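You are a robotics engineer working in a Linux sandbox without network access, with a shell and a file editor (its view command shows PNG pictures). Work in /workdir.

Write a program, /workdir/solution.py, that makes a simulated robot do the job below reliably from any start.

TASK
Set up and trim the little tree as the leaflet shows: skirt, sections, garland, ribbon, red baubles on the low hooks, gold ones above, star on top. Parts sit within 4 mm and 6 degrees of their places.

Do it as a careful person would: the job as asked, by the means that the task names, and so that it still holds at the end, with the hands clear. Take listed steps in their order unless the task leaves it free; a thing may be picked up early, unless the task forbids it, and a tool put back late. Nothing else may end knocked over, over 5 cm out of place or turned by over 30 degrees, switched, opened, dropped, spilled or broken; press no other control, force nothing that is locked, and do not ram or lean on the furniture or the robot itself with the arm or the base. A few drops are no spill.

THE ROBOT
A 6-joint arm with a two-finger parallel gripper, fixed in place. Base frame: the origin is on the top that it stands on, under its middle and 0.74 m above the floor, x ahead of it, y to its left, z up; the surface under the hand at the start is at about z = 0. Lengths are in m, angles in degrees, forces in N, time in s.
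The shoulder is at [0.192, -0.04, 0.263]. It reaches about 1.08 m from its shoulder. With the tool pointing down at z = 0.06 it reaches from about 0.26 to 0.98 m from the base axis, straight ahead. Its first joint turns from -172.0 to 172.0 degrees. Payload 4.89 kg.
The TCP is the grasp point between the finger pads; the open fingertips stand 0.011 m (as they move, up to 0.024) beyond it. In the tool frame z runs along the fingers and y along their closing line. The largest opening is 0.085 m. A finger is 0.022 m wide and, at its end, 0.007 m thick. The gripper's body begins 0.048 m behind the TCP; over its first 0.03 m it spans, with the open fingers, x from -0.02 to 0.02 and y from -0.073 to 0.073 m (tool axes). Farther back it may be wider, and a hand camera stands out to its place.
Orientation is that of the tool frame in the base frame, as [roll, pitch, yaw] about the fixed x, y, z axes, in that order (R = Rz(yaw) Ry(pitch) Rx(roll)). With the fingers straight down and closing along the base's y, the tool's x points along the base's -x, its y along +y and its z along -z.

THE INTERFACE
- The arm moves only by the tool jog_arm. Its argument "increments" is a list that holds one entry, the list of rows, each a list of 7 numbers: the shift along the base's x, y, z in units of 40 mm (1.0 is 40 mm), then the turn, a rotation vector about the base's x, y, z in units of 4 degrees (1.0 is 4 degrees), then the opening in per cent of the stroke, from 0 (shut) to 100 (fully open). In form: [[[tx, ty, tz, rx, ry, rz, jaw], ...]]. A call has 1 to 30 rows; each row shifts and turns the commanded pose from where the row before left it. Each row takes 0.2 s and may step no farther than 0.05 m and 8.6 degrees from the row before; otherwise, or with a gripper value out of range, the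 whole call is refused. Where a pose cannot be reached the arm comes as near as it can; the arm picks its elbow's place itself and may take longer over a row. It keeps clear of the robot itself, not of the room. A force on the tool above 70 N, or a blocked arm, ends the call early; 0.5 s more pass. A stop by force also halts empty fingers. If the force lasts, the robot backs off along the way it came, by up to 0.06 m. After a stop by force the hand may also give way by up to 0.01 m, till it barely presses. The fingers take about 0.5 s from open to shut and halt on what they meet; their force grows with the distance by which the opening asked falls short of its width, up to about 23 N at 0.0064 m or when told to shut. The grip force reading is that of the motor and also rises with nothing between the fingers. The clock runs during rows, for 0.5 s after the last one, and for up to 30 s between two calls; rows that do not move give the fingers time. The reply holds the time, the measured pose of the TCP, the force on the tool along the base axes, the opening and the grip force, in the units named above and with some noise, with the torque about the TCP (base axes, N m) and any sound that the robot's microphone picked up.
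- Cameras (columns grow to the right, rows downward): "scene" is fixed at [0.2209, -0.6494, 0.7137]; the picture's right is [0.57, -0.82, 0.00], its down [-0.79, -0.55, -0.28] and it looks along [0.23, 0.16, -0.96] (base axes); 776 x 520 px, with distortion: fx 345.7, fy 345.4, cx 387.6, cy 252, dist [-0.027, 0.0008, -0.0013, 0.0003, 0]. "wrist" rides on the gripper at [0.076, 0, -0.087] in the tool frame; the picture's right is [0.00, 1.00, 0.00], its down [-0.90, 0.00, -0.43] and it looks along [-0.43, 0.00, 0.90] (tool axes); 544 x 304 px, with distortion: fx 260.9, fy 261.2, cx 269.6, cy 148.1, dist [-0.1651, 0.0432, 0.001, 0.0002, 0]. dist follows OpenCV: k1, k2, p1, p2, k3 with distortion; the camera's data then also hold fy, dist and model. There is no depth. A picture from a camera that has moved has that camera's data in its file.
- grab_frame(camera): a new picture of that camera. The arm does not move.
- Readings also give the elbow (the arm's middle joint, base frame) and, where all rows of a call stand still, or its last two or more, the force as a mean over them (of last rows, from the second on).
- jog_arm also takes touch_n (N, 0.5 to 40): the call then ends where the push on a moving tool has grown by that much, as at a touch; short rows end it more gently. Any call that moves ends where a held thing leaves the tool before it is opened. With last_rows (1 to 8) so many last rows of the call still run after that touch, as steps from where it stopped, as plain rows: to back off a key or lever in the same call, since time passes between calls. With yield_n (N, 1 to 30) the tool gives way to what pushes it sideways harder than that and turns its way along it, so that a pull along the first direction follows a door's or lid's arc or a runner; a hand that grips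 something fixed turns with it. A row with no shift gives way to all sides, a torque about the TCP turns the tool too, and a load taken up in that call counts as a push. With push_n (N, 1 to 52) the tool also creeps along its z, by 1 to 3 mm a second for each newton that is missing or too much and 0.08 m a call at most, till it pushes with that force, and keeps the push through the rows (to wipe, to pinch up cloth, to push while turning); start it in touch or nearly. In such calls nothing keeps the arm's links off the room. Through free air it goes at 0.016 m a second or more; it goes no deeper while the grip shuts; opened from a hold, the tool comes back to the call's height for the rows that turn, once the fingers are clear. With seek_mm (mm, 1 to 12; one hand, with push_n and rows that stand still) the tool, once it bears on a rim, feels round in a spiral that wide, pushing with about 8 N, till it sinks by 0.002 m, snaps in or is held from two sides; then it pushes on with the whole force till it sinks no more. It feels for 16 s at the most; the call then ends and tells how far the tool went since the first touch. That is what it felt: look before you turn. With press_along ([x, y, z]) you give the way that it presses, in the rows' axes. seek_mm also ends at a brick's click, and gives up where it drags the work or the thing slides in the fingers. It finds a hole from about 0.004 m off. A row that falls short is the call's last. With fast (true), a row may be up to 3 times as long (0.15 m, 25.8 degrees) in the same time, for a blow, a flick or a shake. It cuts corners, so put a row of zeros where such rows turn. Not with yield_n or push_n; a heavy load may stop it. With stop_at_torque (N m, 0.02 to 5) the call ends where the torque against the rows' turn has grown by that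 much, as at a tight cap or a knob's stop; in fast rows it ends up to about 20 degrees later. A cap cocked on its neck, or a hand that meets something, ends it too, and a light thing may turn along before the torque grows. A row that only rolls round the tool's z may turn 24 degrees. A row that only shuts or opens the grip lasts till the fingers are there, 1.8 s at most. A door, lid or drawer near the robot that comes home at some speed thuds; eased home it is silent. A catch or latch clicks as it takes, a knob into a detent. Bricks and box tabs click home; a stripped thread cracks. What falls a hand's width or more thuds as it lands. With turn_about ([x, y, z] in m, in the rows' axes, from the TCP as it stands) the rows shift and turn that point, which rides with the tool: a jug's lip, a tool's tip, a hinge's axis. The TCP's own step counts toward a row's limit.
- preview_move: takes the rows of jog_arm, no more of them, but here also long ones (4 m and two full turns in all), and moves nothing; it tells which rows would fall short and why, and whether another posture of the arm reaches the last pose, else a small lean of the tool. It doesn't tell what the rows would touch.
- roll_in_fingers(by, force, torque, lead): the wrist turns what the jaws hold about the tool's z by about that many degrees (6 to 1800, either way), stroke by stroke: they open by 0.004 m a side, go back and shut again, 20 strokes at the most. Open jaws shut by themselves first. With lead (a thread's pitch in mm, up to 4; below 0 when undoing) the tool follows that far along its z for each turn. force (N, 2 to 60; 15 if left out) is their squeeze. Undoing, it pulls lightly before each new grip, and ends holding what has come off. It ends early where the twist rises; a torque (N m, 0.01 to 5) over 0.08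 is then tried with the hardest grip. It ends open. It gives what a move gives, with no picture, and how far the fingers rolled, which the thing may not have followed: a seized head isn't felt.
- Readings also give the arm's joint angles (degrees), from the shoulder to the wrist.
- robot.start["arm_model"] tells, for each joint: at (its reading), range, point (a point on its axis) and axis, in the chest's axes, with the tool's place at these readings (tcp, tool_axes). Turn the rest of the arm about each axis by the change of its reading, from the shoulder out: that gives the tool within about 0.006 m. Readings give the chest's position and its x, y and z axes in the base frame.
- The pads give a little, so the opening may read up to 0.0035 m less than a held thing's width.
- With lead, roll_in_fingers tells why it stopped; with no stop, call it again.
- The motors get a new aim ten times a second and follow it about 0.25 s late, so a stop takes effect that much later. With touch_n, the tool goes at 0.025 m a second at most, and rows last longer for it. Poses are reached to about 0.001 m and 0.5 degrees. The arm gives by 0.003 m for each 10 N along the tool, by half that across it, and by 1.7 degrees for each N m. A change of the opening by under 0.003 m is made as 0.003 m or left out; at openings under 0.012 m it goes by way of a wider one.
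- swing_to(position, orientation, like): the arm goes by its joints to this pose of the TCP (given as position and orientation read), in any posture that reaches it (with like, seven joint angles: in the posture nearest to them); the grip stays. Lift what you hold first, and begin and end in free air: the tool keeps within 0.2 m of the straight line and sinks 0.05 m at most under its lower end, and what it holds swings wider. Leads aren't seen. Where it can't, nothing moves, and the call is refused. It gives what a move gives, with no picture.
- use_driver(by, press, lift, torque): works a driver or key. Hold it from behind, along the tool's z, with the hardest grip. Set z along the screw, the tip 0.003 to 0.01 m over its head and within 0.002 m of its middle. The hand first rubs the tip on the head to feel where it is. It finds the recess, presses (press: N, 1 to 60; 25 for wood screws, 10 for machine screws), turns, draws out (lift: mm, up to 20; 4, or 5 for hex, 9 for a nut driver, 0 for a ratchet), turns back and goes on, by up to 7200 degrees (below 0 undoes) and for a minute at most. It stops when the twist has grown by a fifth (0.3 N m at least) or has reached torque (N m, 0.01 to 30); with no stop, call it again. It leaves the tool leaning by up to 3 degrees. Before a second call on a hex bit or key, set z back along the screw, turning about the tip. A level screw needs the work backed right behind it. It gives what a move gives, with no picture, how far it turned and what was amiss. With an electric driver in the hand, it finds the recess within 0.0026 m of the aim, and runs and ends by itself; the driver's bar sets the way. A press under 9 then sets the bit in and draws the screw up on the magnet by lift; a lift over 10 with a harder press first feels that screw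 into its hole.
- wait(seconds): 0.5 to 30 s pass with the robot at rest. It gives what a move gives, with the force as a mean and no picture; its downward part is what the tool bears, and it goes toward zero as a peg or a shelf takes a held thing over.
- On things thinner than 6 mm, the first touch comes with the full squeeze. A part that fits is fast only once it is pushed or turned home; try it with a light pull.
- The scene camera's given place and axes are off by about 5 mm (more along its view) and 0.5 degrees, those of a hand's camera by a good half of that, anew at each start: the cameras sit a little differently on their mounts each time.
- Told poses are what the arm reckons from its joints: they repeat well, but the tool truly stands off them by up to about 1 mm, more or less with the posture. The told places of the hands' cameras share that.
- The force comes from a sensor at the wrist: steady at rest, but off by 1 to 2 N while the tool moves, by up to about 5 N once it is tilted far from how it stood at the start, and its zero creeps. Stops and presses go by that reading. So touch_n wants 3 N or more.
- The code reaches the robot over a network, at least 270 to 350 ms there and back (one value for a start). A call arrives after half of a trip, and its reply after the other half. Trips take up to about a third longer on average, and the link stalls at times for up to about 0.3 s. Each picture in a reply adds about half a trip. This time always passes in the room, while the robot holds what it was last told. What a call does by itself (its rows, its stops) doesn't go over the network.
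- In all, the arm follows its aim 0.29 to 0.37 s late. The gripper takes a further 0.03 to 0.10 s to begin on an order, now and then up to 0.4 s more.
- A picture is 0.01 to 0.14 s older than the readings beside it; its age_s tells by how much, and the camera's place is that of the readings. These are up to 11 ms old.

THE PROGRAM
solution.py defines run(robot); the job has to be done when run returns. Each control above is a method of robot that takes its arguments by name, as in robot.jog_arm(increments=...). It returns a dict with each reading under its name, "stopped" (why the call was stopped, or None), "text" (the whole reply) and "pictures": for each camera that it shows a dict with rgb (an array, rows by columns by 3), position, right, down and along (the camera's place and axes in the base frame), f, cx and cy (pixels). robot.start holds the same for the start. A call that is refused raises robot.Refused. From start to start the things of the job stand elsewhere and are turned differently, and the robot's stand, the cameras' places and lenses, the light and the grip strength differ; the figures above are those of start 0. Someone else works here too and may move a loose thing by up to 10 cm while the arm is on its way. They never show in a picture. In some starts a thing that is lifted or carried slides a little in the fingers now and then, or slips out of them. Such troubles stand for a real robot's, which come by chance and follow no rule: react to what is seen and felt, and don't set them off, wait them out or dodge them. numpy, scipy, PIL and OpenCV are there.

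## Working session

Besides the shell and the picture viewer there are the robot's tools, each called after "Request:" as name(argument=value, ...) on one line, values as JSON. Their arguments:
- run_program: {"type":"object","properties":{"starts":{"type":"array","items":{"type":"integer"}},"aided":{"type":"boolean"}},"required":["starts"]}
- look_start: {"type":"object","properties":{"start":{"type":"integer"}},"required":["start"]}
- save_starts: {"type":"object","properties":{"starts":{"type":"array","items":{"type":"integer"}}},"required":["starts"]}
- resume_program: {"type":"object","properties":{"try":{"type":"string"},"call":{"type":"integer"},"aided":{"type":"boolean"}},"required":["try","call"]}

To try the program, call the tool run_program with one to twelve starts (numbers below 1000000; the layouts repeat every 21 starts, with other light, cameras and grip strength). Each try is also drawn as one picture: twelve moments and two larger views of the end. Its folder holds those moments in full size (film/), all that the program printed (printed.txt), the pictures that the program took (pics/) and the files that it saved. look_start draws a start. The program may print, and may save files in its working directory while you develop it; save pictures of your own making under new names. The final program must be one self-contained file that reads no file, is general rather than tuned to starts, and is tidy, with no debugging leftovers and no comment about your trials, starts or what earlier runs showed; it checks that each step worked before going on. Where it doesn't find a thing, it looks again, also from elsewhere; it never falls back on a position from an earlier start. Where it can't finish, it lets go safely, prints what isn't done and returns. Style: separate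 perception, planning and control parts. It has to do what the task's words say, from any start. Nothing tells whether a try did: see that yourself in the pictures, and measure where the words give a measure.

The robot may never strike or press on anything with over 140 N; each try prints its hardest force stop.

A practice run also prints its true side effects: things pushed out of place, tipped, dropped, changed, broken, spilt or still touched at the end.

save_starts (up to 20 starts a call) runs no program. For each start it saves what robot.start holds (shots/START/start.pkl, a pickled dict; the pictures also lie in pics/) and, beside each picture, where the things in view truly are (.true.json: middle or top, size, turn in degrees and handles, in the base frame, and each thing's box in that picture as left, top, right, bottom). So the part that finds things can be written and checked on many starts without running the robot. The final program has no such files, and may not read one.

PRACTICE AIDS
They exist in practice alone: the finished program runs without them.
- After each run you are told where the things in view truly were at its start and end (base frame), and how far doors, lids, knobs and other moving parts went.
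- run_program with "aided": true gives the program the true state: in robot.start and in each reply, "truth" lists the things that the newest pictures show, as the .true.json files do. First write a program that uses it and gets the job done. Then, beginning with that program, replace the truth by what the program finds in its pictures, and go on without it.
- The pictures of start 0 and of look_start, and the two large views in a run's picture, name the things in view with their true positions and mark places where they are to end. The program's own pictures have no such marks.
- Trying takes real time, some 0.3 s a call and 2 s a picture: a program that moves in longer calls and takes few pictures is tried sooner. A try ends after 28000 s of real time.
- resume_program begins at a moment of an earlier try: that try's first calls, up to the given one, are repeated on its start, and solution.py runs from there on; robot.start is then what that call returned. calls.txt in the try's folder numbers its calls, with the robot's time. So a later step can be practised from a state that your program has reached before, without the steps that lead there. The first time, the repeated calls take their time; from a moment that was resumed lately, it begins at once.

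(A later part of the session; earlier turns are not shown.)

```bash
cd /workdir && cat src/35_grips.py src/40_arm.py
```

```text
@dataclass(frozen=True, eq=False)
class Grip:
    hand: Frame        # in the frame of the part
    width: float
    opening: float     # before the grip
    release: float     # opening that lets it go
    cost: float
    sink: float = 0.0  # how far the loosened fingers have to slide down before they can open
    retreat: float = 0.06      # how far the hand then goes straight back

    @property
    def held(self):
        return self.hand.inverse()


def pinch(point, yaw, lean, width, depth=0.0, roll=0.0):
    """The hand with its fingertips this deep past a point."""
    hand = Frame(np.array(point, float), turn(roll * heading(yaw)) @ hand_turns(yaw, lean, 0.0))
    return hand.backed(fingertip(width) - depth)


def dip(lean):
    """How far the corner of a leaning fingertip lies below its middle."""
    return 0.011 * abs(np.sin(np.radians(lean)))


def trunk_grips(kind):
    lowest, width, leans = {"skirt": (0.029, 0.033, (0, 15, -15)), "large": (0.058, 0.019, (0, 15, 25, 35, -20)),
                            "middle": (0.0525, 0.019, (0, 15, 25, -20)), "small": (0.076, 0.010, (0, 20, -20))}[kind]
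    for lean, yaw in product(leans, np.arange(0.0, 360, 15)):
        yield Grip(pinch((lowest + dip(lean)) * UP, yaw, lean, width), width, width + 0.024, width + 0.018,
                   0.006 * abs(lean) + 0.1 * (lean < 0))


def ring_grips(kind):
    """By the wall, with the pads flat on it."""
    for lean, yaw, side in product((0, -15, 15, -25, 25, -35, 35, -45, 45), np.arange(0.0, 360, 15), (1, -1)):
        if kind == "garland":
            point = 0.064 * heading(yaw) + (0.002 + dip(lean)) * UP
            yield Grip(pinch(point, yaw + 90 * side, lean, 0.011), 0.011, 0.03, 0.021, 0.03 * abs(lean))
        else:
            up_wall = UP * np.cos(np.radians(RIBBON_SLOPE)) - heading(yaw) * np.sin(np.radians(RIBBON_SLOPE))
            point = 0.0508 * heading(yaw) + (0.0095 + dip(lean)) * up_wall - 0.00015 * lean * heading(yaw + 90 * side)
            yield Grip(pinch(point, yaw + 90 * side, lean, 0.004, roll=-side * RIBBON_SLOPE), 0.004, 0.015, 0.013, 0.006 * abs(lean))


def ball_grip(centre, yaw, lean, roll, cost):
    """By a bauble's ball, near the lower corner of the pads."""
    hand = pinch(centre, yaw, lean, 0.028, 0.004, roll)
    return Grip(hand.shifted(-0.004 * np.sign(lean) * hand.R[:, 0]), 0.028, 0.0345, 0.037, cost, retreat=0.045)


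def bauble_grips(kind):
    """With the loop between or beside the fingers. Those in which the camera sees the loop edge on cost most."""
    for lean, askew, side in product((26, 33, 41, 49, -26, -33, -41, -49, -57, -65), (0, -15, 15, -30, 30, -45, 45), (90, -90)):
        cost = 0.01 * abs(askew) + 0.004 * abs(abs(lean) - 35) + 0.3 * (lean < 0) + 0.4 * (-45 < lean < -30)
        yield ball_grip(BALL_RADIUS * UP, side + askew, lean, 0.0, cost)


def spare_grips(part):
    """Grips for a part that has fallen. Those for a bauble are from above whichever way it lies, clear of its loop."""
    if part.tipped:
        return [Grip(pinch(0.078 * UP, yaw, lean, 0.010, 0.007), 0.010, 0.026, 0.028, 0.05 * abs(lean))
                for lean, yaw in product((50, -50, 60, -60, 70, -70), np.arange(0.0, 360, 10))]
    if part.kind in SECTIONS:
        return grips_for(part.kind)
    if part.kind == "star":
        return [star_front_grip(way * lean, side, askew)
                for lean, way, side, askew in product((68, 80, 94, 108, 122), (1, -1), (90, -90), (0, 12, -12, 24, -24))]
    leans = (0, 13, 20, 26, 33, 41, 49, 57, 65, 72)
    grips = [ball_grip(part.middle, yaw, lean, roll, 0.6 + 0.03 * abs(roll))
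             for lean, yaw, roll in product(np.unique([leans, np.negative(leans)]), np.arange(0, 360, 7.5), (0, 8, -8))]
    rooms = part_clearance(part, placed_spheres(hand_spheres(grips[0].width), *stacked([grip.hand for grip in grips])))
    return [replace(grip, hand=part.frame.inverse() @ grip.hand) for grip, room in zip(grips, rooms) if room > -0.001]


def star_front_grip(lean, side, askew):
    """By the sleeve, under the points."""
    hand = pinch(0.0118 * UP, side + askew, lean, 0.018, 0.003)
    return Grip(hand, 0.018, 0.026, 0.028, 1.5 + 0.04 * abs(askew), sink=0.007, retreat=0.021)


def star_grips(kind):
    """By the sleeve: with a finger on each face of the star, or else from the front, under its points.

    Those in which the camera looks down the star's axis cost more.
    """
    for lean, askew, side in product((15, 30, 45, 55, 65, -15, -30, -45, -55, -65), (0, -12, 12, -20, 20), (0, 180)):
        if abs(askew) < 15 or abs(lean) > 50:
            yield Grip(pinch((0.006 + dip(lean)) * UP, side + askew, lean, 0.018), 0.018, 0.03, 0.026,
                       0.004 * abs(lean - 20) + 0.03 * abs(askew) + 0.3 * (-50 < lean < -20))
    for lean, side, askew in product((-68, 68, -80, 80), (90, -90), (0, 6, -6, 12, -12)):
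        yield star_front_grip(lean, side, askew)


@cache
def grips_for(kind):
    maker = ring_grips if kind in RINGS else bauble_grips if kind in BAUBLES else star_grips if kind == "star" else trunk_grips
    return list(maker(kind))


def threading_shifts(out):
    """Where a bauble passes, from its place on a hook that points out: its loop goes over the tip, inwards, and down."""
    return [along * out + up * UP for along, up in ((0.032, 0.0188), (0.016, 0.0188), (0, 0.0095), (0, 0.0015))]


def hanging_entries(section, k):
    """Ways of a bauble on to a hook, one for each way round."""
    hung = hung_frame(section, k)
    return [[hung.shifted(shift) @ turned(spin(side)) for shift in threading_shifts(-hung.R[:, 1])] for side in (0, 180)]


def stacking_entries(kind, tree):
    """Ways of a part down the tree's axis, one for each turn that it may have there."""
    shape = KINDS[kind]
    above, rest = (0.075, 0.005 + 0.002 * (kind == "ribbon")) if kind in RINGS else (shape.sleeve + (0.035 if kind == "skirt" else 0.012), 0.0)
    yaws = np.arange(0, 360, 90 if shape.period >= 90 else 15)
    return [[tree @ upright((shape.seat + z) * UP, yaw) for z in (above, (above + rest) / 2, rest)] for yaw in yaws]


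def resting_frames(kind, pockets, places):
    """A part as it rests on these places of the table, and a bauble upright in these pockets."""
    rest = STAR_LYING if kind == "star" else BAUBLE_LYING if kind in BAUBLES else upright(0.001 * UP)
    frames = [upright(place, yaw) @ rest @ turned(spin(side)) for place, yaw, side in product(places, range(0, 360, 90), (0, 180))]
    return frames + [upright(pocket, yaw) for pocket, yaw in product(pockets, range(0, 360, 30)) if kind in BAUBLES]


def staging_frames(bauble, places):
    """A bauble, tilted as it is now, on these places of the table with its loop pointing away from the robot."""
    lying = bauble.frame.shifted(BALL_RADIUS * UP - bauble.middle)
    return [upright(place, bearing(place - SHOULDER) - bearing(lying.R[:, 2]) + aside) @ lying
            for place, aside in product(places, (0, 45, -45))]


def pushing_ways(point, direction, run_up, obstacles):
    """Clear ways on which the side of the shut fingers comes down and then pushes along a direction up to a point."""
    for roll, side in product((0, 20, -20, 35, -35, 50, -50), (1, -1)):
        hand = hand_pose(point - 0.011 * direction, bearing(side * direction), 0.0, roll).backed(fingertip(0.0))
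        start = hand.shifted(-run_up * direction)
        way = [start.backed(APPROACH), start.backed(APPROACH / 2), start, hand]
        if clearances(way[:-1], 0.0, obstacles).min() > 0.001:
            yield way


def risk(room):
    """What a clearance costs: nothing when it is ample, without limit when things overlap."""
    return np.where(room < -0.003, np.inf, 2 * np.exp(-np.maximum(room, -0.003) / 0.004) + np.exp(-np.abs(room) / 0.02))


def leaving_poses(part, hand):
    """The way on which the hand takes a part from where it rests."""
    if part.hook is not None:
        return [hand.shifted(shift) for shift in threading_shifts(-heading(part.frame.yaw + 90))[-2::-1]]
    if part.kind in BAUBLES:
        return [hand.raised(0.009), hand.raised(0.009).backed(0.025)]
    return [hand.raised(0.008), hand.raised(0.03 if part.kind == "star" else 0.02)]


def placing_poses(entry, grip):
    """The hand's way in with a part, and its way out again."""
    hands = [frame @ grip.hand for frame in entry]
    return hands + [hands[-1].backed(grip.retreat * k / 3) for k in (1, 2, 3)]


def rooms(groups, gap, obstacles, spots=(), loads=None):
    """The least clearance in each of several equally long groups of hand poses.

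    Column 0 is that from the obstacles; one more column follows for each of the parts in spots.
    """
    poses = [pose for group in groups for pose in group]
    columns = [clearances(poses, gap, obstacles)]
    if spots:
        hand = placed_spheres(hand_spheres(gap), *stacked(poses))
        columns += [part_clearance(spot, hand) for spot in spots]
    least = np.stack(columns, 1).reshape(len(groups), -1, len(columns)).min(1)
    if loads is not None:
        least = np.minimum(least, np.stack([obstacles.clearance(loads)] + [part_clearance(s, loads) for s in spots], 1))
    return least


def taking_rooms(part, grips, obstacles, spots=()):
    """The rooms of the hand and of the lifted part for each grip. A bauble's loop needs room all along its way."""
    hands = [part.frame @ grip.hand for grip in grips]
    groups = [[hand.backed(APPROACH * k / 4) for k in range(5)] + leaving_poses(part, hand) for hand in hands]
    p, R = stacked([group[-1] @ grip.held for group, grip in zip(groups, grips)])
    loads = [placed_spheres(part_spheres(part.kind), p, R)]
    if part.kind in BAUBLES and part.hook is None:
        lifted = leaving_poses(part, part.frame)[0].p
        loads += [placed_spheres(np.array(part_extras(part.kind)), lifted + share * (p - lifted), R) for share in (0, 0.25, 0.5, 0.75)]
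    return rooms(groups, grips[0].opening, obstacles, spots, np.concatenate(loads, 1))


def placing_costs(entries, grip, obstacles):
    return risk(rooms([placing_poses(entry, grip) for entry in entries], grip.release, obstacles)[:, 0])


def rank_entries(entries, grip, obstacles, hand):
    """Those entries that are clear, the roomiest and the nearest to the hand first."""
    costs = placing_costs(entries, grip, obstacles) + [0.1 * effort(hand, entry[0] @ grip.hand) for entry in entries]
    return [entries[k] for k in np.argsort(costs) if np.isfinite(costs[k])]


def eased_entries(entries, grip, planned, obstacles):
    """Clear entries for a bauble that sits aslant in the hand. Where room is short, it goes on its hook aslant."""
    slant = Rotation.from_matrix(planned.hand.R @ grip.held.R).as_rotvec(degrees=True)
    top, ranked = upright((LOOP_Z + LOOP_RADIUS) * UP), []
    for share, entry in product((0.0, 0.3, 0.6, 1.0), entries):
        entry = [frame @ top @ turned(turn(share * slant)) @ top.inverse() for frame in entry]
        ranked.append((placing_costs([entry], grip, obstacles)[0] + 0.1 * share * np.linalg.norm(slant), entry))
    return [entry for cost, entry in sorted(ranked, key=lambda item: item[0]) if np.isfinite(cost)]


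def rank_grips(part, grips, entries, obstacles, count):
    """The best grips for a part, each after its cost: the hand is clear both where it takes it and where it sets it."""
    costs = risk(taking_rooms(part, grips, obstacles)[:, 0]) + [grip.cost for grip in grips] if grips else []
    ranked = []
    for k in np.argsort(costs):
        if np.isinf(costs[k]) or (len(ranked) >= count and costs[k] > ranked[count - 1][0]):
            break
        cost = costs[k] + placing_costs(entries, grips[k], obstacles).min()
        if np.isfinite(cost):
            ranked = sorted(ranked + [(cost, grips[k])], key=lambda item: item[0])
    return ranked[:count]


EASY_COST, SHIFTING_COST = 3.3, 7.0        # of a grip with room to spare, and of setting a bauble down elsewhere first


def hanging_grips(part, entries, obstacles):
    """The grips with which a bauble is better hung at once than set down elsewhere first."""
    ranked = rank_grips(part, grips_for(part.kind), entries, obstacles, 10)
    if not ranked or ranked[0][0] > EASY_COST:
        ranked += rank_grips(part, spare_grips(part), entries, obstacles, 10)
    return [grip for cost, grip in ranked if cost < SHIFTING_COST]


def resting_entries(part, pockets, places, entries, obstacles):
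    """Ever wider choices of ways to set a part down.

    First come those after which it is easiest to take for one of its entries; the last only bring it into the open.
    """
    grips, frames = grips_for(part.kind), resting_frames(part.kind, pockets, places)
    later = np.array([grip.cost + placing_costs(entries, grip, obstacles).min() for grip in grips])
    grips, later = list(compress(grips, later <= later.min() + 3.0)), later[later <= later.min() + 3.0]
    costs = np.array([np.min(later + risk(taking_rooms(replace(part, frame=frame), grips, obstacles)[:, 0])) for frame in frames])
    choices = [list(compress(frames, costs < costs.min() + slack)) for slack in (1.0, 4.0)]
    if part.kind in BAUBLES:
        choices.append(staging_frames(part, places))
    return [[[frame.raised(0.03), frame.raised(0.002)] for frame in choice] for choice in choices if choice]


def plan_hanging(baubles, section, hooks, obstacles):
    """The choices of bauble and hook to go on with, each after the cost of hanging them all.

    The obstacles leave these baubles out.
    """
    grips = grips_for(baubles[0].kind)
    entries = [hanging_entries(section, k) for k in hooks]
    spots = baubles + [Part("", baubles[0].kind, pair[0][-1]) for pair in entries]
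    taking = [taking_rooms(bauble, grips, obstacles, spots) for bauble in baubles]
    hanging = [rooms([placing_poses(pair[int(grip.hand.R[1, 2] < 0)], grip) for grip in grips], grips[0].release, obstacles, spots,
                     np.array([[(*frame(BALL_RADIUS * UP), BALL_RADIUS) for frame in pair[0]]])) for pair in entries]
    own = np.array([grip.cost for grip in grips])
    suits_lying = np.array([abs(hand_angles(grip.hand)[1]) > 40 for grip in grips])

    @cache
    def options(left, free):
        found = []
        for b, h in product(left, free):
            present = [0] + [1 + k for k in left - {b}] + [1 + len(baubles) + k for k in range(len(hooks)) if k not in free]
            placing = own + risk(hanging[h][:, present].min(1))
            at_once = np.min(placing + risk(taking[b][:, present].min(1)))
            by_shifting = SHIFTING_COST + min(placing[suits_lying].min(), placing.min() + 4.0, 50.0)
            later = options(left - {b}, free - {h})
            found.append((min(at_once, by_shifting) + (0.99 * later[0][0] if later else 0), b, h))
        return sorted(found)

    return [(cost, baubles[b], hooks[h]) for cost, b, h in options(frozenset(range(len(baubles))), frozenset(range(len(hooks))))]


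def trimming_cost(tree, trinkets, tray, leaflet):
    """How hard it will be to hang all baubles on the tree if it stands and is turned like this."""
    built = {kind: Part(kind, kind, tree.raised(KINDS[kind].seat)) for kind in ("skirt",) + SECTIONS + RINGS}
    total = 0.0
    for kind, waiting in (("red", ("gold", "star")), ("gold", ("star",))):
        others = list(built.values()) + [part for part in trinkets if part.kind in waiting]
        if kind == "gold":
            others += [Part("", "red", hung_frame(built["large"], k)) for k in range(4)]
        baubles = [part for part in trinkets if part.kind == kind]
        total += plan_hanging(baubles, built[TIER[kind]], range(4), Obstacles(others, tray, leaflet))[0][0]
    return total

# ======================================================================================
# Control
# ======================================================================================

class Failure(Exception):
    """A step did not work as planned."""


class Arm:
    """Turns ways and grips into the robot's calls and keeps its newest readings."""

    def __init__(self, robot):
        self.robot = robot
        self.reading = robot.start
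        self.opening = min(self.gap, STROKE)
        self.aim = self.pose

    @property
    def pose(self):
        R = Rotation.from_euler("xyz", self.reading["orientation"], degrees=True).as_matrix()
        return Frame(np.array(self.reading["position"], float), R)

    @property
    def gap(self):
        return float(self.reading["finger_gap"])

    def holds(self, width):
        """Whether the fingers have stopped on a thing of this width."""
        return abs(self.gap - width) < 0.003 and self.gap > EMPTY_GAP

    def rows(self, poses):
        rows = []
        for last, pose in zip([self.aim] + poses, poses):
            spin_by = Rotation.from_matrix(pose.R @ last.R.T).as_rotvec(degrees=True)
            rows.append([float(v) for v in (*((pose.p - last.p) / 0.04), *(spin_by / 4), 100 * self.opening / STROKE)])
        return rows

    def can_follow(self, way, then=()):
        """Whether the robot itself finds a way, and the poses that follow it, to be in its reach."""
        poses = [way[k] for k in np.unique(np.linspace(0, len(way) - 1, 30 - len(then)).round().astype(int))]
        try:
            return "fall short" not in self.robot.preview_move(increments=[self.rows(poses + list(then))])["text"]
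        except self.robot.Refused:
            return False

    def jog(self, poses, **options):
        """One row for each pose. Tells whether all rows ran."""
        rows = self.rows(poses)
        for first in range(0, len(rows), 30):
            self.reading = self.robot.jog_arm(increments=[rows[first:first + 30]], **options)
            if self.reading["stopped"]:
                self.aim = self.pose
                return False
        self.aim = poses[-1]
        return True

    def follow(self, way, step):
        """Runs along a way in rows of this length (one for all of it, or one for each leg), starting and stopping smoothly."""
        poses, angle = [self.aim] + list(way), np.clip(300 * step, 3.0, 7.5)
        turns = Rotation.from_matrix([f.R for f in poses])
        points = np.array([f.p for f in poses])
        cost = np.maximum(np.linalg.norm(np.diff(points, axis=0), axis=1) / step,
                          np.degrees((turns[1:] * turns[:-1].inv()).magnitude()) / angle) + 1e-6
        marks = np.concatenate([[0], np.cumsum(cost)])
        n = int(np.ceil(marks[-1] + 2))
        pace = np.minimum(np.minimum(np.arange(1, n + 1), np.arange(n, 0, -1)) / 3, 1)
        at = np.minimum(np.cumsum(pace) / pace.sum(), 1) * marks[-1]
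        rows = [Frame(np.array([np.interp(s, marks, points[:, k]) for k in range(3)]), R)
                for s, R in zip(at, Slerp(marks, turns)(at).as_matrix())]
        return self.jog(rows + rows[-1:])

    def reckon(self):
        """In free air the measured pose is the commanded one: this takes out what has crept in."""
        self.aim = self.pose

    def feel(self, pose, force, step=0.0015):
        """Creeps straight to a pose. Tells whether it met something on the way."""
        way = straight(self.aim, pose, step)
        return not self.jog(way, touch_n=force)

    def grip(self, opening):
        self.opening = float(np.clip(opening, 0, STROKE))
        self.jog([self.aim])

    def rest(self):
        """Lets the arm come to rest."""
        self.reading = self.robot.wait(seconds=0.5)

    def picture(self):
        return self.robot.grab_frame(camera="wrist")["pictures"]["wrist"]
```

```bash
cd /workdir && cat src/50_worker.py
```

```text
class Worker:
    """Moves the hand among the things of the scene, looks at them, and takes and carries them."""

    def __init__(self, robot):
        self.arm = Arm(robot)
        self.scene = Scene()
        self.camera = Camera()
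        self.ground = 0.0      # nothing is planned below this height
        self.carried = None    # the part in the hand
        self.planned = self.grip = None    # how it was to be gripped, and how it is; then half the retreat will do
        self.origin = None     # where it rested before
        self.spent = set()     # pairs of part and grip that have failed

    # --- Moving ---

    def obstacles(self, *without):
        parts = [part for part in self.scene.parts.values() if part is not self.carried and part not in without]
        return Obstacles(parts, self.scene.tray, self.scene.leaflet, self.ground)

    @property
    def load(self):
        return self.carried and load_spheres(self.carried.kind, self.grip.held)

    def check_hold(self):
        """Raises a failure if the carried part has left the fingers."""
        part = self.carried
        if part and self.arm.gap < EMPTY_GAP:
            self.scene.let_fall(part, (self.arm.pose @ self.grip.held).p)
            self.carried = None
            raise Failure(f"the {part.name} slipped out of the fingers")

    @property
    def gap(self):
        """The widest that the fingers will be on the next move."""
        return self.arm.gap if self.carried else max(self.arm.gap, self.arm.opening)

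    def pace(self, way):
        """The length of the rows along a way. They are short where there is little room, since the arm cuts corners."""
        room = clearances(way, self.gap, self.obstacles(), self.load)
        return np.clip(1.6 * ndimage.minimum_filter1d(room, 3), 0.005, 0.04)

    def go(self, way, step=None):
        """Runs along a way through free air, and checks that the hand and its load have arrived."""
        arm = self.arm
        arrived = arm.follow(way, step or self.pace(way))
        if not arrived or np.linalg.norm(arm.pose.p - way[-1].p) > 0.0012:
            arm.rest()
        arm.reckon()
        self.check_hold()
        if not arrived or np.linalg.norm(arm.pose.p - way[-1].p) > 0.003:
            raise Failure("the hand was held up on its way")

    def feel(self, pose, force, step=0.0015):
        """Creeps to a pose. If it meets something, tells how far short of the pose the hand is then."""
        met = self.arm.feel(pose, force, step)
        if not met and np.linalg.norm(self.arm.pose.p - pose.p) > 0.003:
            self.arm.rest()
        self.check_hold()
        short = float(np.linalg.norm(self.arm.pose.p - pose.p))
        return short if met or short > 0.003 else 0.0

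    def way_to(self, goal, then=()):
        """A clear way that the robot agrees to, with the poses that are to follow it; None if there is none."""
        ways = clear_ways(self.arm.pose, goal, self.gap, self.obstacles(), self.load)
        return next((way for way in islice(ways, 5) if self.arm.can_follow(way, then)), None)

    def withdraw(self):
        """Takes the hand a little away from whatever it is near."""
        self.arm.reckon()
        ways = withdrawing_ways(self.arm.pose, self.arm.gap, self.obstacles(), self.load)
        if way := next(filter(self.arm.can_follow, ways), None):
            self.feel(way[-1], 10, 0.005)
            self.arm.reckon()

    def push(self, point, direction, distance):
        """Pushes a light thing, by about this distance, with the side of the shut fingers till they are at the point."""
        self.arm.opening = 0.0
        for stroke in pushing_ways(point, direction, distance + 0.008, self.obstacles()):
            way = self.way_to(stroke[0], stroke[1:])
            if way:
                self.go(way)
                if not self.feel(stroke[-2], 5, 0.003):
                    self.feel(stroke[-1], 6, 0.0007)
                return self.go(stroke[-2::-1], 0.006)
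        raise Failure("there is no room to push")

    # --- Looking ---

    def look(self):
        return View(self.arm.picture(), self.arm.pose, self.arm.gap, self.camera)

    def look_from(self, poses):
        """A view from the first of these poses that can be reached; None if there is none."""
        if way := next(filter(None, map(self.way_to, poses[:24:3])), None):
            self.go(way)
            return self.look()
        return None

    def look_at(self, target, distance, yaw=0.0, lean=FROM_ABOVE, keep_yaw=False):
        loose_yaw = None if keep_yaw else self.arm.pose.yaw
        view = self.look_from(viewing_poses(np.array(target), distance, yaw, lean, self.obstacles(), loose_yaw))
        if view is None:
            raise Failure("there is no place to look from")
        return view

    def look_round(self, part, distance):
        """Slanting views of a loose part, each from another side."""
        poses = slanting_poses(part.middle, distance, self.arm.pose.yaw, self.obstacles(), self.obstacles(part))
        while view := self.look_from(poses):
            yield view
            poses = [pose for pose in poses if np.linalg.norm(pose(CAMERA_AT) - view.eye.p) > 0.6 * distance]

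    def overview(self, yaw, x=0.33):
        return [self.look_at([x, y, 0], 0.48, yaw, -10, True) for y in (-0.8, -0.45, -0.1)]

    def survey(self):
        """Finds the leaflet and the kit from high up, and calibrates the camera on the stand."""
        scene, stand = self.scene, self.scene.parts["stand"]
        self.go([self.arm.pose.raised(max(0.0, 0.37 - self.arm.pose.p[2]))])
        self.ground = LEAFLET_HEIGHT * np.cos(np.radians(LEAFLET_LEAN)) - 0.02
        for yaw, x in ((180, 0.33), (90, 0.25), (-90, 0.4)):
            views = self.overview(yaw, x)
            if scene.spot_kit(views):
                break
        for sideways in ((-0.55, -0.75), (-0.9, -0.7, -0.5), (-0.6, -0.4, -0.2)):
            scene.leaflet = scene.leaflet or find_leaflet([self.look_at([0.05, y, 0.08], 0.5, 0, 15, True) for y in sideways])
        if scene.leaflet is None or any(part.frame is None for part in scene.parts.values()):
            raise Failure("the leaflet or some of the kit is not to be seen")
        self.ground = 0.0
        for _ in range(3):
            close = [self.look_at(stand.frame.p, 0.25, yaw, 0, True) for yaw in (0, 90, 180, -120)]
            if calibrate([(stand, close)] + [(part, views) for part in scene.of_kind("skirt", "garland")]) > LEAST_SHARE["stand"]:
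                stand.fitted = True
                scene.spot_kit(views)
                return
            self.locate(stand)
        raise Failure("the stand cannot be measured")

    def locate(self, part):
        """Measures a loose part from close by. Where it is no longer in its place, it is sought further afield."""
        if self.close_up(part):
            return
        last, ruled_out = part.frame, []
        for views, centre, radius in self.searches(part):
            for _ in range(2):
                if not self.scene.glimpse(part, views, centre, radius, ruled_out):
                    break
                ruled_out.append(part.middle)
                if self.close_up(part):
                    return
                part.frame = last
        raise Failure(f"the {part.name} is not to be found")

    def searches(self, part):
        """Views in which to seek a lost part, with the centre and radius of what they show."""
        foot = self.scene.parts["stand"].frame.p
        yield list(islice(self.look_round(part, 0.38), 2)), part.middle, 0.25
        yield self.overview(180), *EVERYWHERE
        for yaw in range(0, 360, 90) if part.kind in TRINKETS else ():
            yield [self.look_at(foot + 0.08 * heading(yaw), 0.3, yaw + side, 30) for side in (-25, 25)], foot, 0.25
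        yield self.overview(90, 0.2), *EVERYWHERE
        yield self.overview(-90, 0.45), *EVERYWHERE

    def close_up(self, part):
        """Looks at a loose part till it is seen where it was expected. Tells whether it was."""
        for _ in range(3):
            before = part.middle
            if not self.sight(part):
                return False
            if np.linalg.norm(part.middle - before) < 0.02:
                return True
        return False

    def sight(self, part):
        """Looks for a loose part about where it was. Tells whether it was found."""
        scene, before = self.scene, part.middle
        distance = 0.19 if part.kind in TRINKETS else 0.2 + 1.1 * part.shape.radius
        if part.seat is not None:
            if not scene.spot_tray([self.look_at(scene.tray.p, 0.26)], scene.tray.p, 0.13):
                return False
            if not part.astray or np.linalg.norm(part.middle - before) > 0.005:
                return True
        elif not part.astray:
            if part.kind in TRINKETS or scene.spot_level(part, [self.look_at(part.frame.p, distance)], before, 0.13):
                return True
        views, sides = [], self.look_round(part, distance)
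        for more in (3, 2):
            views += islice(sides, more)
            if len(views) < 2:
                return False
            if part.seat is not None and scene.refine(part, views):
                return True
            part.seat = None
            if scene.spot_fallen(part, views):
                return True
        return False

    # --- Handling ---

    def choose_grip(self, part, grips, entries, brushed=()):
        """A grip with which the part can be taken, carried and set in its place, and the way to it; None if there is none."""
        obstacles = self.obstacles(part, *brushed)
        grips = [grip for grip in grips if (part, grip) not in self.spent] or grips
        for _, grip in rank_grips(part, grips, entries, obstacles, 10):
            hand = part.frame @ grip.hand
            taking = [hand] + leaving_poses(part, hand)
            self.arm.opening = grip.opening
            way = self.way_to(hand.backed(APPROACH), taking)
            for entry in rank_entries(entries, grip, obstacles, hand)[:3 * bool(way)]:
                placing = placing_poses(entry, grip)
                carrying = next(clear_ways(taking[-1], placing[0], grip.width, obstacles, load_spheres(part.kind, grip.held)), None)
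                if carrying and self.arm.can_follow(way + taking + carrying, placing):
                    return grip, way
        return None

    def take(self, part, choice):
        """Grips a part, lifts it and measures how it sits in the hand."""
        if choice is None:
            part.astray = True
            raise Failure(f"there is no way to grip the {part.name}")
        arm, (grip, way) = self.arm, choice
        try:
            self.go(way)
            short = self.close_on(part, grip)
        except Failure:
            part.astray = True
            self.spent.add((part, grip))
            raise
        self.carried, self.origin = part, part.frame
        self.planned, self.grip = grip, replace(grip, hand=grip.hand.backed(short), retreat=grip.retreat / 2)
        leaving = leaving_poses(part, arm.aim)
        part.seat, part.hook, part.fitted = None, None, False
        self.go(leaving, 0.006)
        self.gauge()

    def close_on(self, part, grip):
        """Looks once more, goes in and shuts the fingers. Tells how far short of the planned grip they are."""
        if not self.scene.refine(part, [self.look()]):
            raise Failure(f"the {part.name} is not where it was")
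        hand = part.frame @ grip.hand
        if self.feel(hand.backed(0.02), 5, 0.004) or (short := self.feel(hand, 5)) > 0.005:
            raise Failure(f"the hand met something on its way to the {part.name}")
        self.arm.grip(0)
        if not self.arm.holds(grip.width):
            self.arm.grip(grip.opening)
            raise Failure(f"the fingers missed the {part.name}")
        return short

    def gauge(self):
        """Measures how the carried part sits in the hand."""
        part = self.carried
        if not self.arm.holds(self.grip.width):
            raise Failure(f"the {part.name} has shifted in the fingers")
        fix = measure_held(self.look(), part.kind, self.grip.held)
        if convincing(fix, part.kind):
            self.grip = replace(self.grip, hand=fix.frame.inverse())

    def hand_for(self, frame):
        return frame @ self.grip.hand

    def carry(self, entries):
        """Carries the part to the start of the first of these entries that can be reached."""
        for entry in entries[:6]:
            placing = placing_poses(entry, self.grip)
            if way := self.way_to(placing[0], placing[1:]):
                self.go(way)
                return entry
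        raise Failure(f"there is no way to carry the {self.carried.name}")

    def bring(self, ranked_entries):
        """Carries the part to an entry that is still clear once it is known how the part sits in the hand there."""
        for _ in range(3):
            entry = self.carry(ranked_entries())
            self.gauge()
            placing = placing_poses(entry, self.grip)
            if clearances(placing, self.grip.release, self.obstacles()).min() > -0.005 and self.arm.can_follow(placing):
                return entry
        raise Failure(f"there is no room to set the {self.carried.name} in")

    def fetch(self, part, choice, entries):
        """Takes a part and brings it to the best of these entries."""
        self.take(part, choice)
        return self.bring(lambda: rank_entries(entries, self.grip, self.obstacles(), self.arm.pose))

    def let_go(self, sink=0.0):
        """Opens the fingers and draws them back. With sink, they first loosen and let the part slide that far down."""
        part, arm = self.carried, self.arm
        self.check_hold()
        part.frame, part.astray, self.carried = arm.pose @ self.grip.held, True, None
        if sink:
            arm.grip(self.grip.width + 0.003)
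            self.feel(arm.aim.raised(-sink), 5)
        arm.grip(self.grip.release)
        try:
            self.go([arm.aim.backed(self.planned.retreat)], 0.008)
        except Failure:
            self.withdraw()

    def put_back(self):
        """Sets the carried part down where it was taken or, if there is no way there, under the hand."""
        above = self.origin.raised(0.03)
        way = self.way_to(self.hand_for(above)) or self.way_to(above @ self.planned.hand)
        if way:
            self.go(way)
        self.feel(self.arm.pose.raised(-self.arm.pose.p[2]), 5)
        self.let_go()
```

```bash
cd /workdir && cat src/55_job.py; cat dev/off.py dev/pl.py dev/ed.py dev/x.py dev/mk.sh
```

```text
class Job(Worker):
    """The steps of the leaflet."""
    ORDER = ("stand", "skirt", "large", "garland", "middle", "ribbon", "small", "red", "gold", "star")
    RING_SLACK = 0.002         # a ring that lies further off the trunk's axis is pushed to the middle
    HOOK_SLACK = 2.5           # a section that is turned by less counts as not turned
    ANGLE_SLACK = 4.5          # a bauble that leans further, or a star that is turned further, is put on again

    def __init__(self, robot):
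        super().__init__(robot)
        self.tried = Counter()     # how often each pair of bauble and hook has been taken up

    @property
    def tree(self):
        """The foot of the tree, turned like the large section."""
        return upright(self.scene.parts["stand"].frame.p * [1, 1, 0], self.scene.parts["large"].frame.yaw)

    def next_kind(self):
        return next((kind for kind in self.ORDER if not all(part.fitted for part in self.scene.of_kind(kind))), None)

    def build(self):
        """Works through the steps, taking each up again after a trouble."""
        tries, trouble = Counter(), None
        while kind := self.next_kind():
            tries.update([kind, (kind, trouble)])
            if tries[kind] > 4 + 3 * len(self.scene.of_kind(kind)) or (trouble and tries[kind, trouble] > 3):
                raise Failure("the same step keeps failing")
            try:
                if trouble:
                    self.free_hand()
                    self.check_tree()
                self.fit(kind)
                trouble = None
            except Failure as failure:
                trouble = str(failure)
                print(f"Trouble: {trouble}.")

    def fit(self, kind):
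        part = self.scene.of_kind(kind)[0]
        if kind == "stand":
            self.survey()
        elif kind in BAUBLES:
            self.hang(kind)
        elif kind in RINGS:
            self.lay_ring(part)
        elif kind == "star":
            self.align_hooks()
            self.check_baubles()
            self.crown(part)
        else:
            if part.astray and kind in RING_UNDER:
                self.uncover_ring(part)
            self.stack(part)

    def free_hand(self):
        self.withdraw()
        if self.carried:
            self.put_back()

    def stand_back(self):
        """Leaves the hand empty and well clear of the tree."""
        with suppress(Failure):
            self.free_hand()
        if self.scene.parts["stand"].fitted:
            with suppress(Failure):
                self.look_at(self.tree(0.2 * UP), 0.45, 90, 20)

    # --- Checks ---

    def check_tree(self):
        """Takes note if the tree has been moved."""
        for _ in range(2 * self.scene.parts["stand"].fitted):
            if not self.scene.spot_tree([self.look_at(self.tree.p, 0.36, yaw, 25, True) for yaw in (0, 180)]):
                return

    def check_place(self, part, view=None):
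        """Makes sure that a part is in its place on the tree, in a view at hand or else from several sides."""
        part.fitted = (view is not None and self.scene.confirm(part, view)) or any(
            self.scene.confirm(part, self.look_at(*stance)) for stance in checking_views(part, self.tree.p))
        if not part.fitted:
            part.astray, part.hook = True, None
            raise Failure(f"the {part.name} is not in its place")

    def check_bauble(self, part):
        """Makes sure that a bauble hangs on its hook, which may have turned with its section. Tells how far it leans."""
        section = self.scene.parts[TIER[part.kind]]
        view = self.look_at(*checking_views(part, self.tree.p)[0])
        part.fitted = self.scene.confirm(part, view)
        if not part.fitted:
            self.measure_hooks(part.hook, section)
            view = self.look_at(*checking_views(part, self.tree.p)[0])
            self.check_place(part, view)
        return measure_lean(view, part.kind, hung_frame(section, part.hook))

    def check_baubles(self):
        for part in sorted(self.scene.of_kind(*BAUBLES), key=lambda part: bearing(part.frame.p - self.tree.p)):
            self.check_bauble(part)

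    def measure_hooks(self, hook, *sections):
        """Measures how sections on the tree are turned, looking at a hook of the first one. A turn is checked by a new look."""
        for _ in range(3):
            notch, outward = hook_notch(sections[0], hook)
            view, before = self.look_at(notch, 0.22, bearing(outward), 5), [section.frame.yaw for section in sections]
            for section in sections:
                self.check_place(section, view)
                for part in self.scene.hung_on(section):
                    part.frame = hung_frame(section, part.hook)
            if all(abs(wrap(section.frame.yaw - yaw)) < self.HOOK_SLACK for section, yaw in zip(sections, before)):
                return

    # --- Steps ---

    def bring_to_tree(self, part):
        scene, tree = self.scene, self.tree
        self.locate(part)
        if part.kind == "large":
            tree = min((upright(tree.p, yaw) for yaw in np.arange(0, 90, 10.0)),
                       key=lambda tree: trimming_cost(tree, scene.of_kind(*TRINKETS), scene.tray, scene.leaflet))
        if part.frame.on_table:
            scene.places.append(part.frame.p)
        grips, entries = grips_for(part.kind), stacking_entries(part.kind, tree)
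        choice = self.choose_grip(part, grips, entries)
        if choice is None and part.kind == "star":
            self.shift(part, entries)
            self.locate(part)
            choice = self.choose_grip(part, grips, entries)
        return self.fetch(part, choice, entries)

    def stack(self, part):
        """Slides a part on to the peg of the one below. Where it meets the peg's top, it is measured anew and tried aside."""
        entry, hover = self.bring_to_tree(part), part.shape.sleeve + 0.012
        self.go([self.hand_for(entry[0])], 0.005)
        for shift in [*np.zeros((2, 3)), *(0.004 * heading(np.arange(0, 360, 60)))]:
            seated = self.hand_for(entry[-1]).shifted(shift)
            self.go([seated.raised(hover)], 0.005)
            short = self.feel(seated.raised(-0.012), 12) - 0.012
            if -0.0055 < short < 0.013:
                break
            self.go([Frame(self.arm.pose.p + (hover - short) * UP, seated.R)], 0.005)
            if short < 0:
                raise Failure(f"there is nothing under the {part.name}")
            self.gauge()
        else:
            raise Failure(f"the {part.name} does not slide home")
        self.let_go(self.grip.sink + short * (short > 0.003))
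        part.frame = upright(self.tree(part.shape.seat * UP), part.frame.yaw)
        self.check_place(part)

    def crown(self, star):
        """Sets the star on top, in line with the hooks."""
        for _ in range(3):
            self.stack(star)
            if abs(wrap(star.frame.yaw - self.tree.yaw, 90)) < self.ANGLE_SLACK:
                return

    def lay_ring(self, part):
        """Lays a ring round the trunk."""
        entry = self.bring_to_tree(part)
        seated = self.hand_for(entry[-1])
        self.go([self.hand_for(entry[0]), seated.raised(0.01)], 0.01)
        self.feel(seated, 4)
        self.let_go()
        part.frame = upright(self.tree(part.shape.seat * UP), part.frame.yaw)
        self.centre_ring(part)

    def uncover_ring(self, section):
        """Makes sure that a section that went astray has not upset the ring that it is to cover."""
        self.locate(section)
        if section.tipped or section.middle[2] > KINDS["large"].seat:
            self.shift(section, stacking_entries(section.kind, self.tree))
        self.centre_ring(self.scene.parts[RING_UNDER[section.kind]])

    def centre_ring(self, part):
        """Measures a ring on the tree, and pushes it to the middle if it lies aside."""
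        radius, height = RING_RIM[part.kind]
        part.fitted = False
        off = self.ring_offset(part)
        for _ in range(3):
            if np.linalg.norm(off) > self.RING_SLACK:
                self.push(self.tree.p + radius * unit(off) + (part.shape.seat + height) * UP, -unit(off), np.linalg.norm(off))
                off = self.ring_offset(part)
        if np.linalg.norm(off) > 0.0035:
            raise Failure(f"the {part.name} does not stay in the middle")
        part.fitted = True

    def ring_offset(self, part):
        """How far a ring lies off the tree's axis, as seen from opposite sides."""
        for yaws in ((0, 180), (90, -90)):
            views = [self.look_at(part.frame.p, 0.16 + part.shape.radius, yaw, 0, True) for yaw in yaws]
            if self.scene.confirm(part, *views):
                return (part.middle - self.tree.p) * [1, 1, 0]
        part.astray = True
        raise Failure(f"the {part.name} is not in its place")

    def hang(self, kind):
        """Hangs one more bauble of a kind, straight. One that cannot be taken the right way is first set down elsewhere."""
        scene, section = self.scene, self.scene.parts[TIER[kind]]
        loose = [part for part in scene.of_kind(kind) if not part.fitted]
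        for part in loose:
            if part.hook is not None:
                return self.check_bauble(part)
            if part.astray:
                self.locate(part)
        free = [k for k in range(4) if k not in [part.hook for part in scene.hung_on(section)]]
        _, part, hook = min(plan_hanging(loose, section, free, self.obstacles(*loose)),
                            key=lambda option: option[0] + 1.5 * self.tried[option[1:]])
        self.tried[part, hook] += 1
        self.measure_hooks(hook, section)
        self.locate(part)
        entries = hanging_entries(section, hook)
        choice = self.choose_grip(part, hanging_grips(part, entries, self.obstacles(part)), entries)
        if choice is None:
            return self.shift(part, entries)
        for _ in range(3):
            self.take(part, choice)
            self.hook_on(section, hook)
            choice = abs(self.check_bauble(part)) > self.ANGLE_SLACK and self.choose_grip(part, grips_for(kind), entries)
            if not choice:
                return

    def hook_on(self, section, hook):
        """Puts the carried bauble on a hook."""
        part = self.carried
        entry = self.bring(lambda: eased_entries(hanging_entries(section, hook), self.grip, self.planned, self.obstacles()))
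        threading = [self.hand_for(frame) for frame in entry]
        try:
            self.go(threading, 0.004)
            self.let_go()
        finally:
            if self.carried:
                self.go(threading[1::-1], 0.004)
            else:
                part.frame, part.hook = hung_frame(section, hook), hook

    def shift(self, part, entries):
        """Sets a part down where it can be taken for one of these entries.

        If there is no other way to get it, it may brush past baubles that hang over it.
        """
        scene = self.scene
        pockets = [scene.tray(pocket) for pocket in free_pockets([other for other in scene.in_pockets if other is not part])]
        hanging = [other for other in scene.hung_on(scene.parts["large"]) if other is not part]
        for brushed, rests in product(([], hanging), resting_entries(part, pockets, scene.places, entries, self.obstacles(part))):
            if choice := self.choose_grip(part, spare_grips(part), rests, brushed):
                break
        rest = self.fetch(part, choice, rests)
        self.go([self.hand_for(rest[0])], 0.005)
        self.feel(self.hand_for(rest[-1].raised(-0.008)), 4)
        self.let_go()

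    def align_hooks(self):
        """Turns the middle section by one of its hooks till these stand over those of the large one."""
        large, middle = self.scene.parts["large"], self.scene.parts["middle"]
        for pushes in range(4):
            hook = round((45 - middle.frame.yaw) / 90) % 4
            self.measure_hooks(hook, middle, large)
            off = wrap(middle.frame.yaw - large.frame.yaw, 90)
            if abs(off) < self.HOOK_SLACK or pushes == 3:
                return
            yaw = middle.frame.yaw + 90 * hook - off
            radius, direction = middle.shape.hook + 0.012, heading(yaw - 90 * np.sign(off))
            self.push(middle.frame.p + radius * heading(yaw) + 0.005 * UP - 0.0013 * direction, direction, radius * np.radians(abs(off)))


def run(robot):
    job = Job(robot)
    try:
        job.build()
    except Failure as trouble:
        print(f"Giving up: {trouble}.")
    job.stand_back()
    undone = [part.name for part in job.scene.parts.values() if not part.fitted]
    print("Not in place: " + ", ".join(undone) + "." if undone else "The tree is set up and trimmed.")
exec(open('/workdir/dev/pl.py').read())
import re
class FakeArm:
    def __init__(s,hand,gap): s.pose=s.aim=hand; s.gap=s.opening=gap
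    def can_follow(s,*a): return True
def job_at(run,n=-1):
    fs=sorted(glob.glob(f'/workdir/runs/{run}/p*.pkl')); n=n if n>0 else len(fs)+1+n
    P,tray,hand,held,d=state(run,n)
    j=Job.__new__(Job); j.scene=Scene(); j.camera=Camera(Frame(*d['mount']),d['white']); j.ground=0; j.carried=None; j.spent=set(); j.tried=Counter(); j.arm=FakeArm(hand,d['gap'])
    l=[x for x in open(f'/workdir/runs/{run}/log.txt') if x.startswith('leaflet (')][0]; v=[float(x) for x in re.findall(r'-?\d+\.\d*',l)]; j.scene.leaflet=upright(v[:3],v[3]); j.scene.tray=tray
    for k,p in P.items():
        q=j.scene.parts[k]; q.frame,q.fitted=p.frame,p.fitted
        if q.seat is not None and np.linalg.norm((tray@q.seat).p-q.frame.p)>0.004: q.seat=None
        if q.kind in BAUBLES and q.fitted: q.hook=int(np.argmin([np.linalg.norm(hung_frame(P[TIER[q.kind]],h).p-q.frame.p) for h in range(4)]))
    P0=state(run,10)[0]; j.scene.places=[P0[k].frame.p for k in ('skirt',)+SECTIONS+RINGS if P[k].fitted]
    j.held=held; j.d=d
    return j
exec(open('/workdir/dev/lib.py').read())
import sys,time
sys.path.insert(0,'/workdir/dev')
import sheet as _sh
RUNS=['011_start1','013_start0','013_start4','013_start13','013_start14']
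def files(run,pat): return sorted(glob.glob(f'/workdir/runs/{run}/p*{pat}*.pkl'))
def mkview(f,cam):
    d=pickle.load(open(f,'rb'))
    hand=Frame(np.array(d['tcp']),Rotation.from_euler('xyz',d['ori'],degrees=True).as_matrix())
    v=View(d,hand,d['gap'],cam); v.name=f.split('/')[-1][:-4]; v.gap=d['gap']
    v.parts={n:Part(n,k,None if p is None else Frame(p,R),fitted=ft) for n,(k,p,R,ft) in d.get('parts',{}).items()}
    v.held=None if d.get('held') is None else Frame(*d['held'])
    v.truth=d.get('truth') or []
    return v
def draw(v,items,scale=2,mask=False,gamma=0.8):
    im=(255*(v.data['rgb'][:,:,::-1]/255.)**gamma).astype(np.uint8)
    if mask: im[np.isnan(v.cues[0])]=im[np.isnan(v.cues[0])]//2+np.array([100,0,100],np.uint8)
    im=cv2.resize(im,None,fx=scale,fy=scale,interpolation=cv2.INTER_CUBIC)
    for o,f in items:
        g=v.eye.inverse()@f; _,px,_=v.contour(o,g.p,g.R)
        for u in px:
            if np.all(np.abs(u)<2000): cv2.circle(im,tuple(int(round(c*16)) for c in (u+0.5)*scale-0.5),14,(255,255,0),-1,cv2.LINE_AA,4)
    cv2.putText(im,v.name,(4,14),0,0.5,(255,0,255),1)
    return im
def show(ims,cols=3,out='/workdir/view/a.png'): _sh.sheet(ims,out,cols,1.0)
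MOUNTS=pickle.load(open('/workdir/dev/mounts.pkl','rb'))
_cams={}
def camera(run):
    if run not in _cams:
        c=_cams[run]=Camera(nudge(MOUNTS[run][0])); mkview(files(run,'002')[0],c)
    return _cams[run]
def views(run,*pats): return [mkview(f,camera(run)) for p in pats for f in files(run,p)]
def rectify(v,frame,ex,ey,o,xr,yr,res=0.0004,gamma=0.7,grid=0.02,zf=None):
    xs=np.arange(xr[0],xr[1],res); ys=np.arange(yr[1],yr[0],-res)
    X=np.asarray(o)+xs[None,:,None]*np.asarray(ex)+ys[:,None,None]*np.asarray(ey)
    if zf: X[...,2]=zf(np.hypot(X[...,0],X[...,1]))
    uv=v.pixels((v.eye.inverse()@frame)(X)).astype(np.float32)
    im=cv2.remap(v.data['rgb'][:,:,::-1].copy(),uv[...,0],uv[...,1],cv2.INTER_CUBIC)
    im=(255*(im/255.)**gamma).astype(np.uint8); ov=im.copy()
    for x in np.arange(np.ceil(xr[0]/grid)*grid,xr[1],grid):
        c=int(round((x-xr[0])/res)); cv2.line(ov,(c,0),(c,im.shape[0]),(255,255,0),1)
        for i in (im,ov): cv2.putText(i,f'{x*1000:.0f}',(c+2,12),0,0.35,(255,0,0),1)
    for y in np.arange(np.ceil(yr[0]/grid)*grid,yr[1],grid):
        r=int(round((yr[1]-y)/res)); cv2.line(ov,(0,r),(im.shape[1],r),(255,255,0),1)
        for i in (im,ov): cv2.putText(i,f'{y*1000:.0f}',(2,r-2),0,0.35,(0,0,255),1)
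    return cv2.addWeighted(im,0.75,ov,0.25,0)
def load(f):
    d=pickle.load(open(f,'rb')); v=mkview(f,Camera(Frame(*d['mount']),d['white'])); v.carried=d['carried']; v.tray=d['tray'] and Frame(*d['tray']); v.run=f.split('/')[-2]; return v
def loads(runs,pat): return [load(f) for f in sorted(glob.glob(f'/workdir/runs/{runs}/p*{pat}.pkl'))]
ZC={'large':0.0465,'middle':0.0435,'small':0.0495,'garland':0.005,'red':0.028,'gold':0.028,'skirt':0.022,'ribbon':0.009,'star':0.039,'stand':0.047}
def true_of(v,kind,near=None):
    T=[t for t in v.truth if kind in t['name'].split()]
    if near is not None: T.sort(key=lambda t:np.linalg.norm(t['centre']-near))
    if not T: return None,None
    return upright(np.array(T[0]['centre'])-ZC[kind]*UP,T[0]['yaw']),T[0]
def state(run,n):
    d=pickle.load(open(glob.glob(f'/workdir/runs/{run}/p{n:03d}*')[0],'rb'))
    P={n:Part(n,k,Frame(p,R),fitted=f) for n,(k,p,R,f) in d['parts'].items()}
    hand=Frame(np.array(d['tcp']),Rotation.from_euler('xyz',d['ori'],degrees=True).as_matrix())
    return P,Frame(*d['tray']),hand,d['held'] and Frame(*d['held']),d
def slacks(poses):
    p,R=stacked(poses); a,l=solve_arm(p,R); near,far=arm_spheres(*l); h=placed_spheres(hand_spheres(STROKE),p,R)
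    o=dict(joint=0.003*np.minimum(a-JOINT_LOW,JOINT_HIGH-a).min(1),mast=mast_room(p,*l),hf=sphere_clearance(h,far)-0.01,hc=sphere_clearance(h,COLUMN)-0.012,nc=sphere_clearance(near,COLUMN)-0.024,hp=box_clearance(*PLATE,h)-0.002,ap=box_clearance(*PLATE,np.concatenate([near,far[:,:4]],1))-0.025)
    return {k:np.round(1000*v).astype(int).tolist() for k,v in o.items() if v.min()<0.02},np.round(a[[0,3,-1]]).astype(int).tolist()
def sub(p,a,b):
    p='/workdir/src/'+[f for f in __import__('os').listdir('/workdir/src') if f.startswith(p)][0]
    s=open(p).read(); assert s.count(a)==1,(p,a,s.count(a)); open(p,'w').write(s.replace(a,b))

# ---- dev instrumentation ----
import pickle, sys, time, traceback
_log=open('log.txt','w')
def log(*a): _log.write(' '.join(map(str,a))+'\n'); _log.flush()
_print=print
def print(*a): log('PRINT',*a); _print(*a)
np.set_printoptions(precision=4,suppress=True,linewidth=220)
ZC={'large':0.0465,'middle':0.0435,'small':0.0495,'garland':0.005,'red':0.028,'gold':0.028,'skirt':0.022,'ribbon':0.009,'star':0.039,'stand':0.047}
class D: n=0; job=None; truth=[]; seen={}; final={}
def _err(kind,frame):
    if kind in ('fallen star','distant star'): kind='star'
    if kind in ('fallen ball','distant ball','loop') and D.truth:
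        c=frame(0.028*UP); t=min([t for t in D.truth if 'mini' in t['name']] or D.truth,key=lambda t:np.linalg.norm(t['centre']-c))
        return 'err %.0f %.0f %.0f tilt %.0f/%.0f'%(*(1000*(c-t['centre'])),frame.tilt,t['tilt'])
    if kind not in ZC or not D.truth: return ''
    c=frame(ZC[kind]*UP); T=sorted([t for t in D.truth if kind in t['name'].split()],key=lambda t:np.linalg.norm(t['centre']-c))
    if not T: return 'unseen'
    t=T[0]; return 'err %.0f %.0f %.0f y%.0f tilt %.0f/%.0f'%(*(1000*(c-t['centre'])),wrap(frame.yaw-t['yaw'],KINDS[kind].period or 1e-9),frame.tilt,t['tilt'])
def _picture(self):
    r=self.robot.grab_frame(camera='wrist'); d=dict(r['pictures']['wrist']); l=self.reading; j=D.job
    st=[f.name for f in traceback.extract_stack() if f.name not in ('_picture','look','look_at','look_from','look_round','close_up','<listcomp>','<genexpr>','<lambda>','wrapped')][-2:]
    D.truth=r.get('truth') or []
    d.update(truth=D.truth,tcp=l['position'],ori=l['orientation'],gap=l['finger_gap'],held=(j.grip.held.p,j.grip.held.R) if j.carried else None,carried=j.carried and j.carried.name,
        mount=(j.camera.mount.p,j.camera.mount.R),white=j.camera.white,tray=j.scene.tray and (j.scene.tray.p,j.scene.tray.R),
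        parts={n:(p.kind,p.frame and p.frame.p,p.frame and p.frame.R,p.fitted) for n,p in j.scene.parts.items()})
    D.n+=1; tag=f'p{D.n:03d}_{D.cur}_'+'_'.join(st); pickle.dump(d,open(tag+'.pkl','wb')); log('  #',tag,'t',l['t'],'hand',np.round(self.pose.p,3),np.round(hand_angles(self.pose)))
    for t in D.truth:
        if 'bauble' in t['name']: continue
        o=D.seen.get(t['name']); c=np.array([*t['centre'],t['yaw']]); D.seen[t['name']]=c
        if o is not None and (np.linalg.norm((o-c)[:3])>0.0025 or abs(wrap((o-c)[3]))>2.5) and D.cur not in t['name']: log('   !! MOVED',tag,t['name'],np.round((c-o)*[1e3,1e3,1e3,1]),t.get('tilt'))
    for t in D.truth:
        if 'bauble' in t['name'] and t['centre'][2]>0.045 and D.cur in ('star','final'): D.final[(t['name'],round(t['centre'][0],2),round(t['centre'][1],2))]=t['tilt']
    return r['pictures']['wrist']
Arm.picture=_picture; D.cur='survey'
def _wrap(owner,name,after=None,before=None):
    f=owner[name] if isinstance(owner,dict) else getattr(owner,name)
    def wrapped(*a,**k):
        if before: before(*a,**k)
        r=f(*a,**k)
        if after: after(r,*a,**k)
        return r
    if isinstance(owner,dict): owner[name]=wrapped
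    else: setattr(owner,name,wrapped)
G=globals()
def _conv(r,fix,kind):
    if fix is None: log('     fix',kind,'None'); return
    key=(id(fix),fix.hits)
    if D.__dict__.get('last')==key: return
    D.last=key; inhand=D.job.carried is not None and D.job.carried.kind==kind
    f=D.job.arm.pose@fix.frame if inhand else fix.frame
    ch=''
    if inhand: d=D.job.grip.hand@fix.frame; ch='change %s %s'%(np.round(1000*d.p,1),np.round(Rotation.from_matrix(d.R).as_rotvec(degrees=True),1))
    log('     fix',kind,'OK' if r else '!!NO','%.2f/%.0f'%(fix.share,fix.sought),np.round(f.p,4),'yaw %.1f tilt %.1f'%(f.yaw,f.tilt),_err(kind,f),ch)
_wrap(G,'convincing',_conv)
_wrap(G,'calibrate',lambda r,s:log('mount',D.job.camera.mount.p,Rotation.from_matrix(D.job.camera.mount.R).as_rotvec(degrees=True),'share %.2f'%r,_err('stand',s[0][0].frame)))
_wrap(G,'find_leaflet',lambda r,v:log('leaflet',r and (r.p,r.yaw)))
_wrap(G,'measure_hanging',lambda r,v,k,h:log('     hung %.2f'%r.share,np.round(1000*(h.inverse()@r.frame)([0,0,0.014])-[0,0,14],1),'lat %.1f'%np.degrees((h.inverse()@r.frame).R[0,2]),_err(k,r.frame)))
def _cur(name): D.cur=name.split()[0]; log('==',name,'t',D.job.arm.reading['t'],'cpu %.0f'%time.process_time())
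_wrap(Job,'fit',before=lambda s,k:_cur(k)); _wrap(Job,'stand_back',before=lambda s:_cur('final')); _wrap(Job,'shift',before=lambda s,p,e:log('NOTE shift',p.name))
_wrap(Job,'ring_offset',lambda r,s,p:log('   ring off',np.round(1000*r,1)))
_wrap(Worker,'push',before=lambda s,p,d,l:log('NOTE push',D.cur,'%.1f'%(1000*l)))
_wrap(Worker,'check_hold',before=lambda s:s.carried and s.arm.gap<EMPTY_GAP and log('NOTE slip at',s.arm.pose.p,'from',s.origin.p))
_wrap(Worker,'choose_grip',lambda r,s,p,*a:log('   grip',p.name,'None') if r is None else log('   grip',p.name,np.round(hand_angles(r[0].hand)),'world',np.round(hand_angles(p.frame@r[0].hand))))
def _jog(r,s,poses,**o):
    l=s.reading
    if not r or o: log('     jog',o,'t',l['t'],l['position'],'left',np.round(1000*(poses[-1].p-s.pose.p),1),'F',l['wrist_force'],'gap',l['finger_gap'],str(l['stopped'])[:70])
_wrap(Arm,'jog',_jog)
_wrap(Arm,'can_follow',lambda r,s,p,*a: r or log('     !! preview refused',np.round(p[-1].p,3)))
_wrap(Job,'__init__',lambda r,s,robot:setattr(D,'job',s))
_run=run
def run(robot):
    try: _run(robot)
    except Exception: log(traceback.format_exc()); raise
    finally: log('FINAL bauble tilts',list(D.final.values())); log('END t',D.job.arm.reading['t'],'cpu %.0f'%time.process_time())
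_wrap(G,'measure_lean',lambda r,v,k,h:log('NOTE lean' if abs(r)>3 else '     lean','%.1f'%r,_err(k,h)))
_wrap(Arm,'grip',lambda r,s,o: o==0 and log('     shut to',s.gap))
#!/bin/bash
cd /workdir; cat src/*.py "$@" > solution.py; python3 -m py_compile solution.py
```

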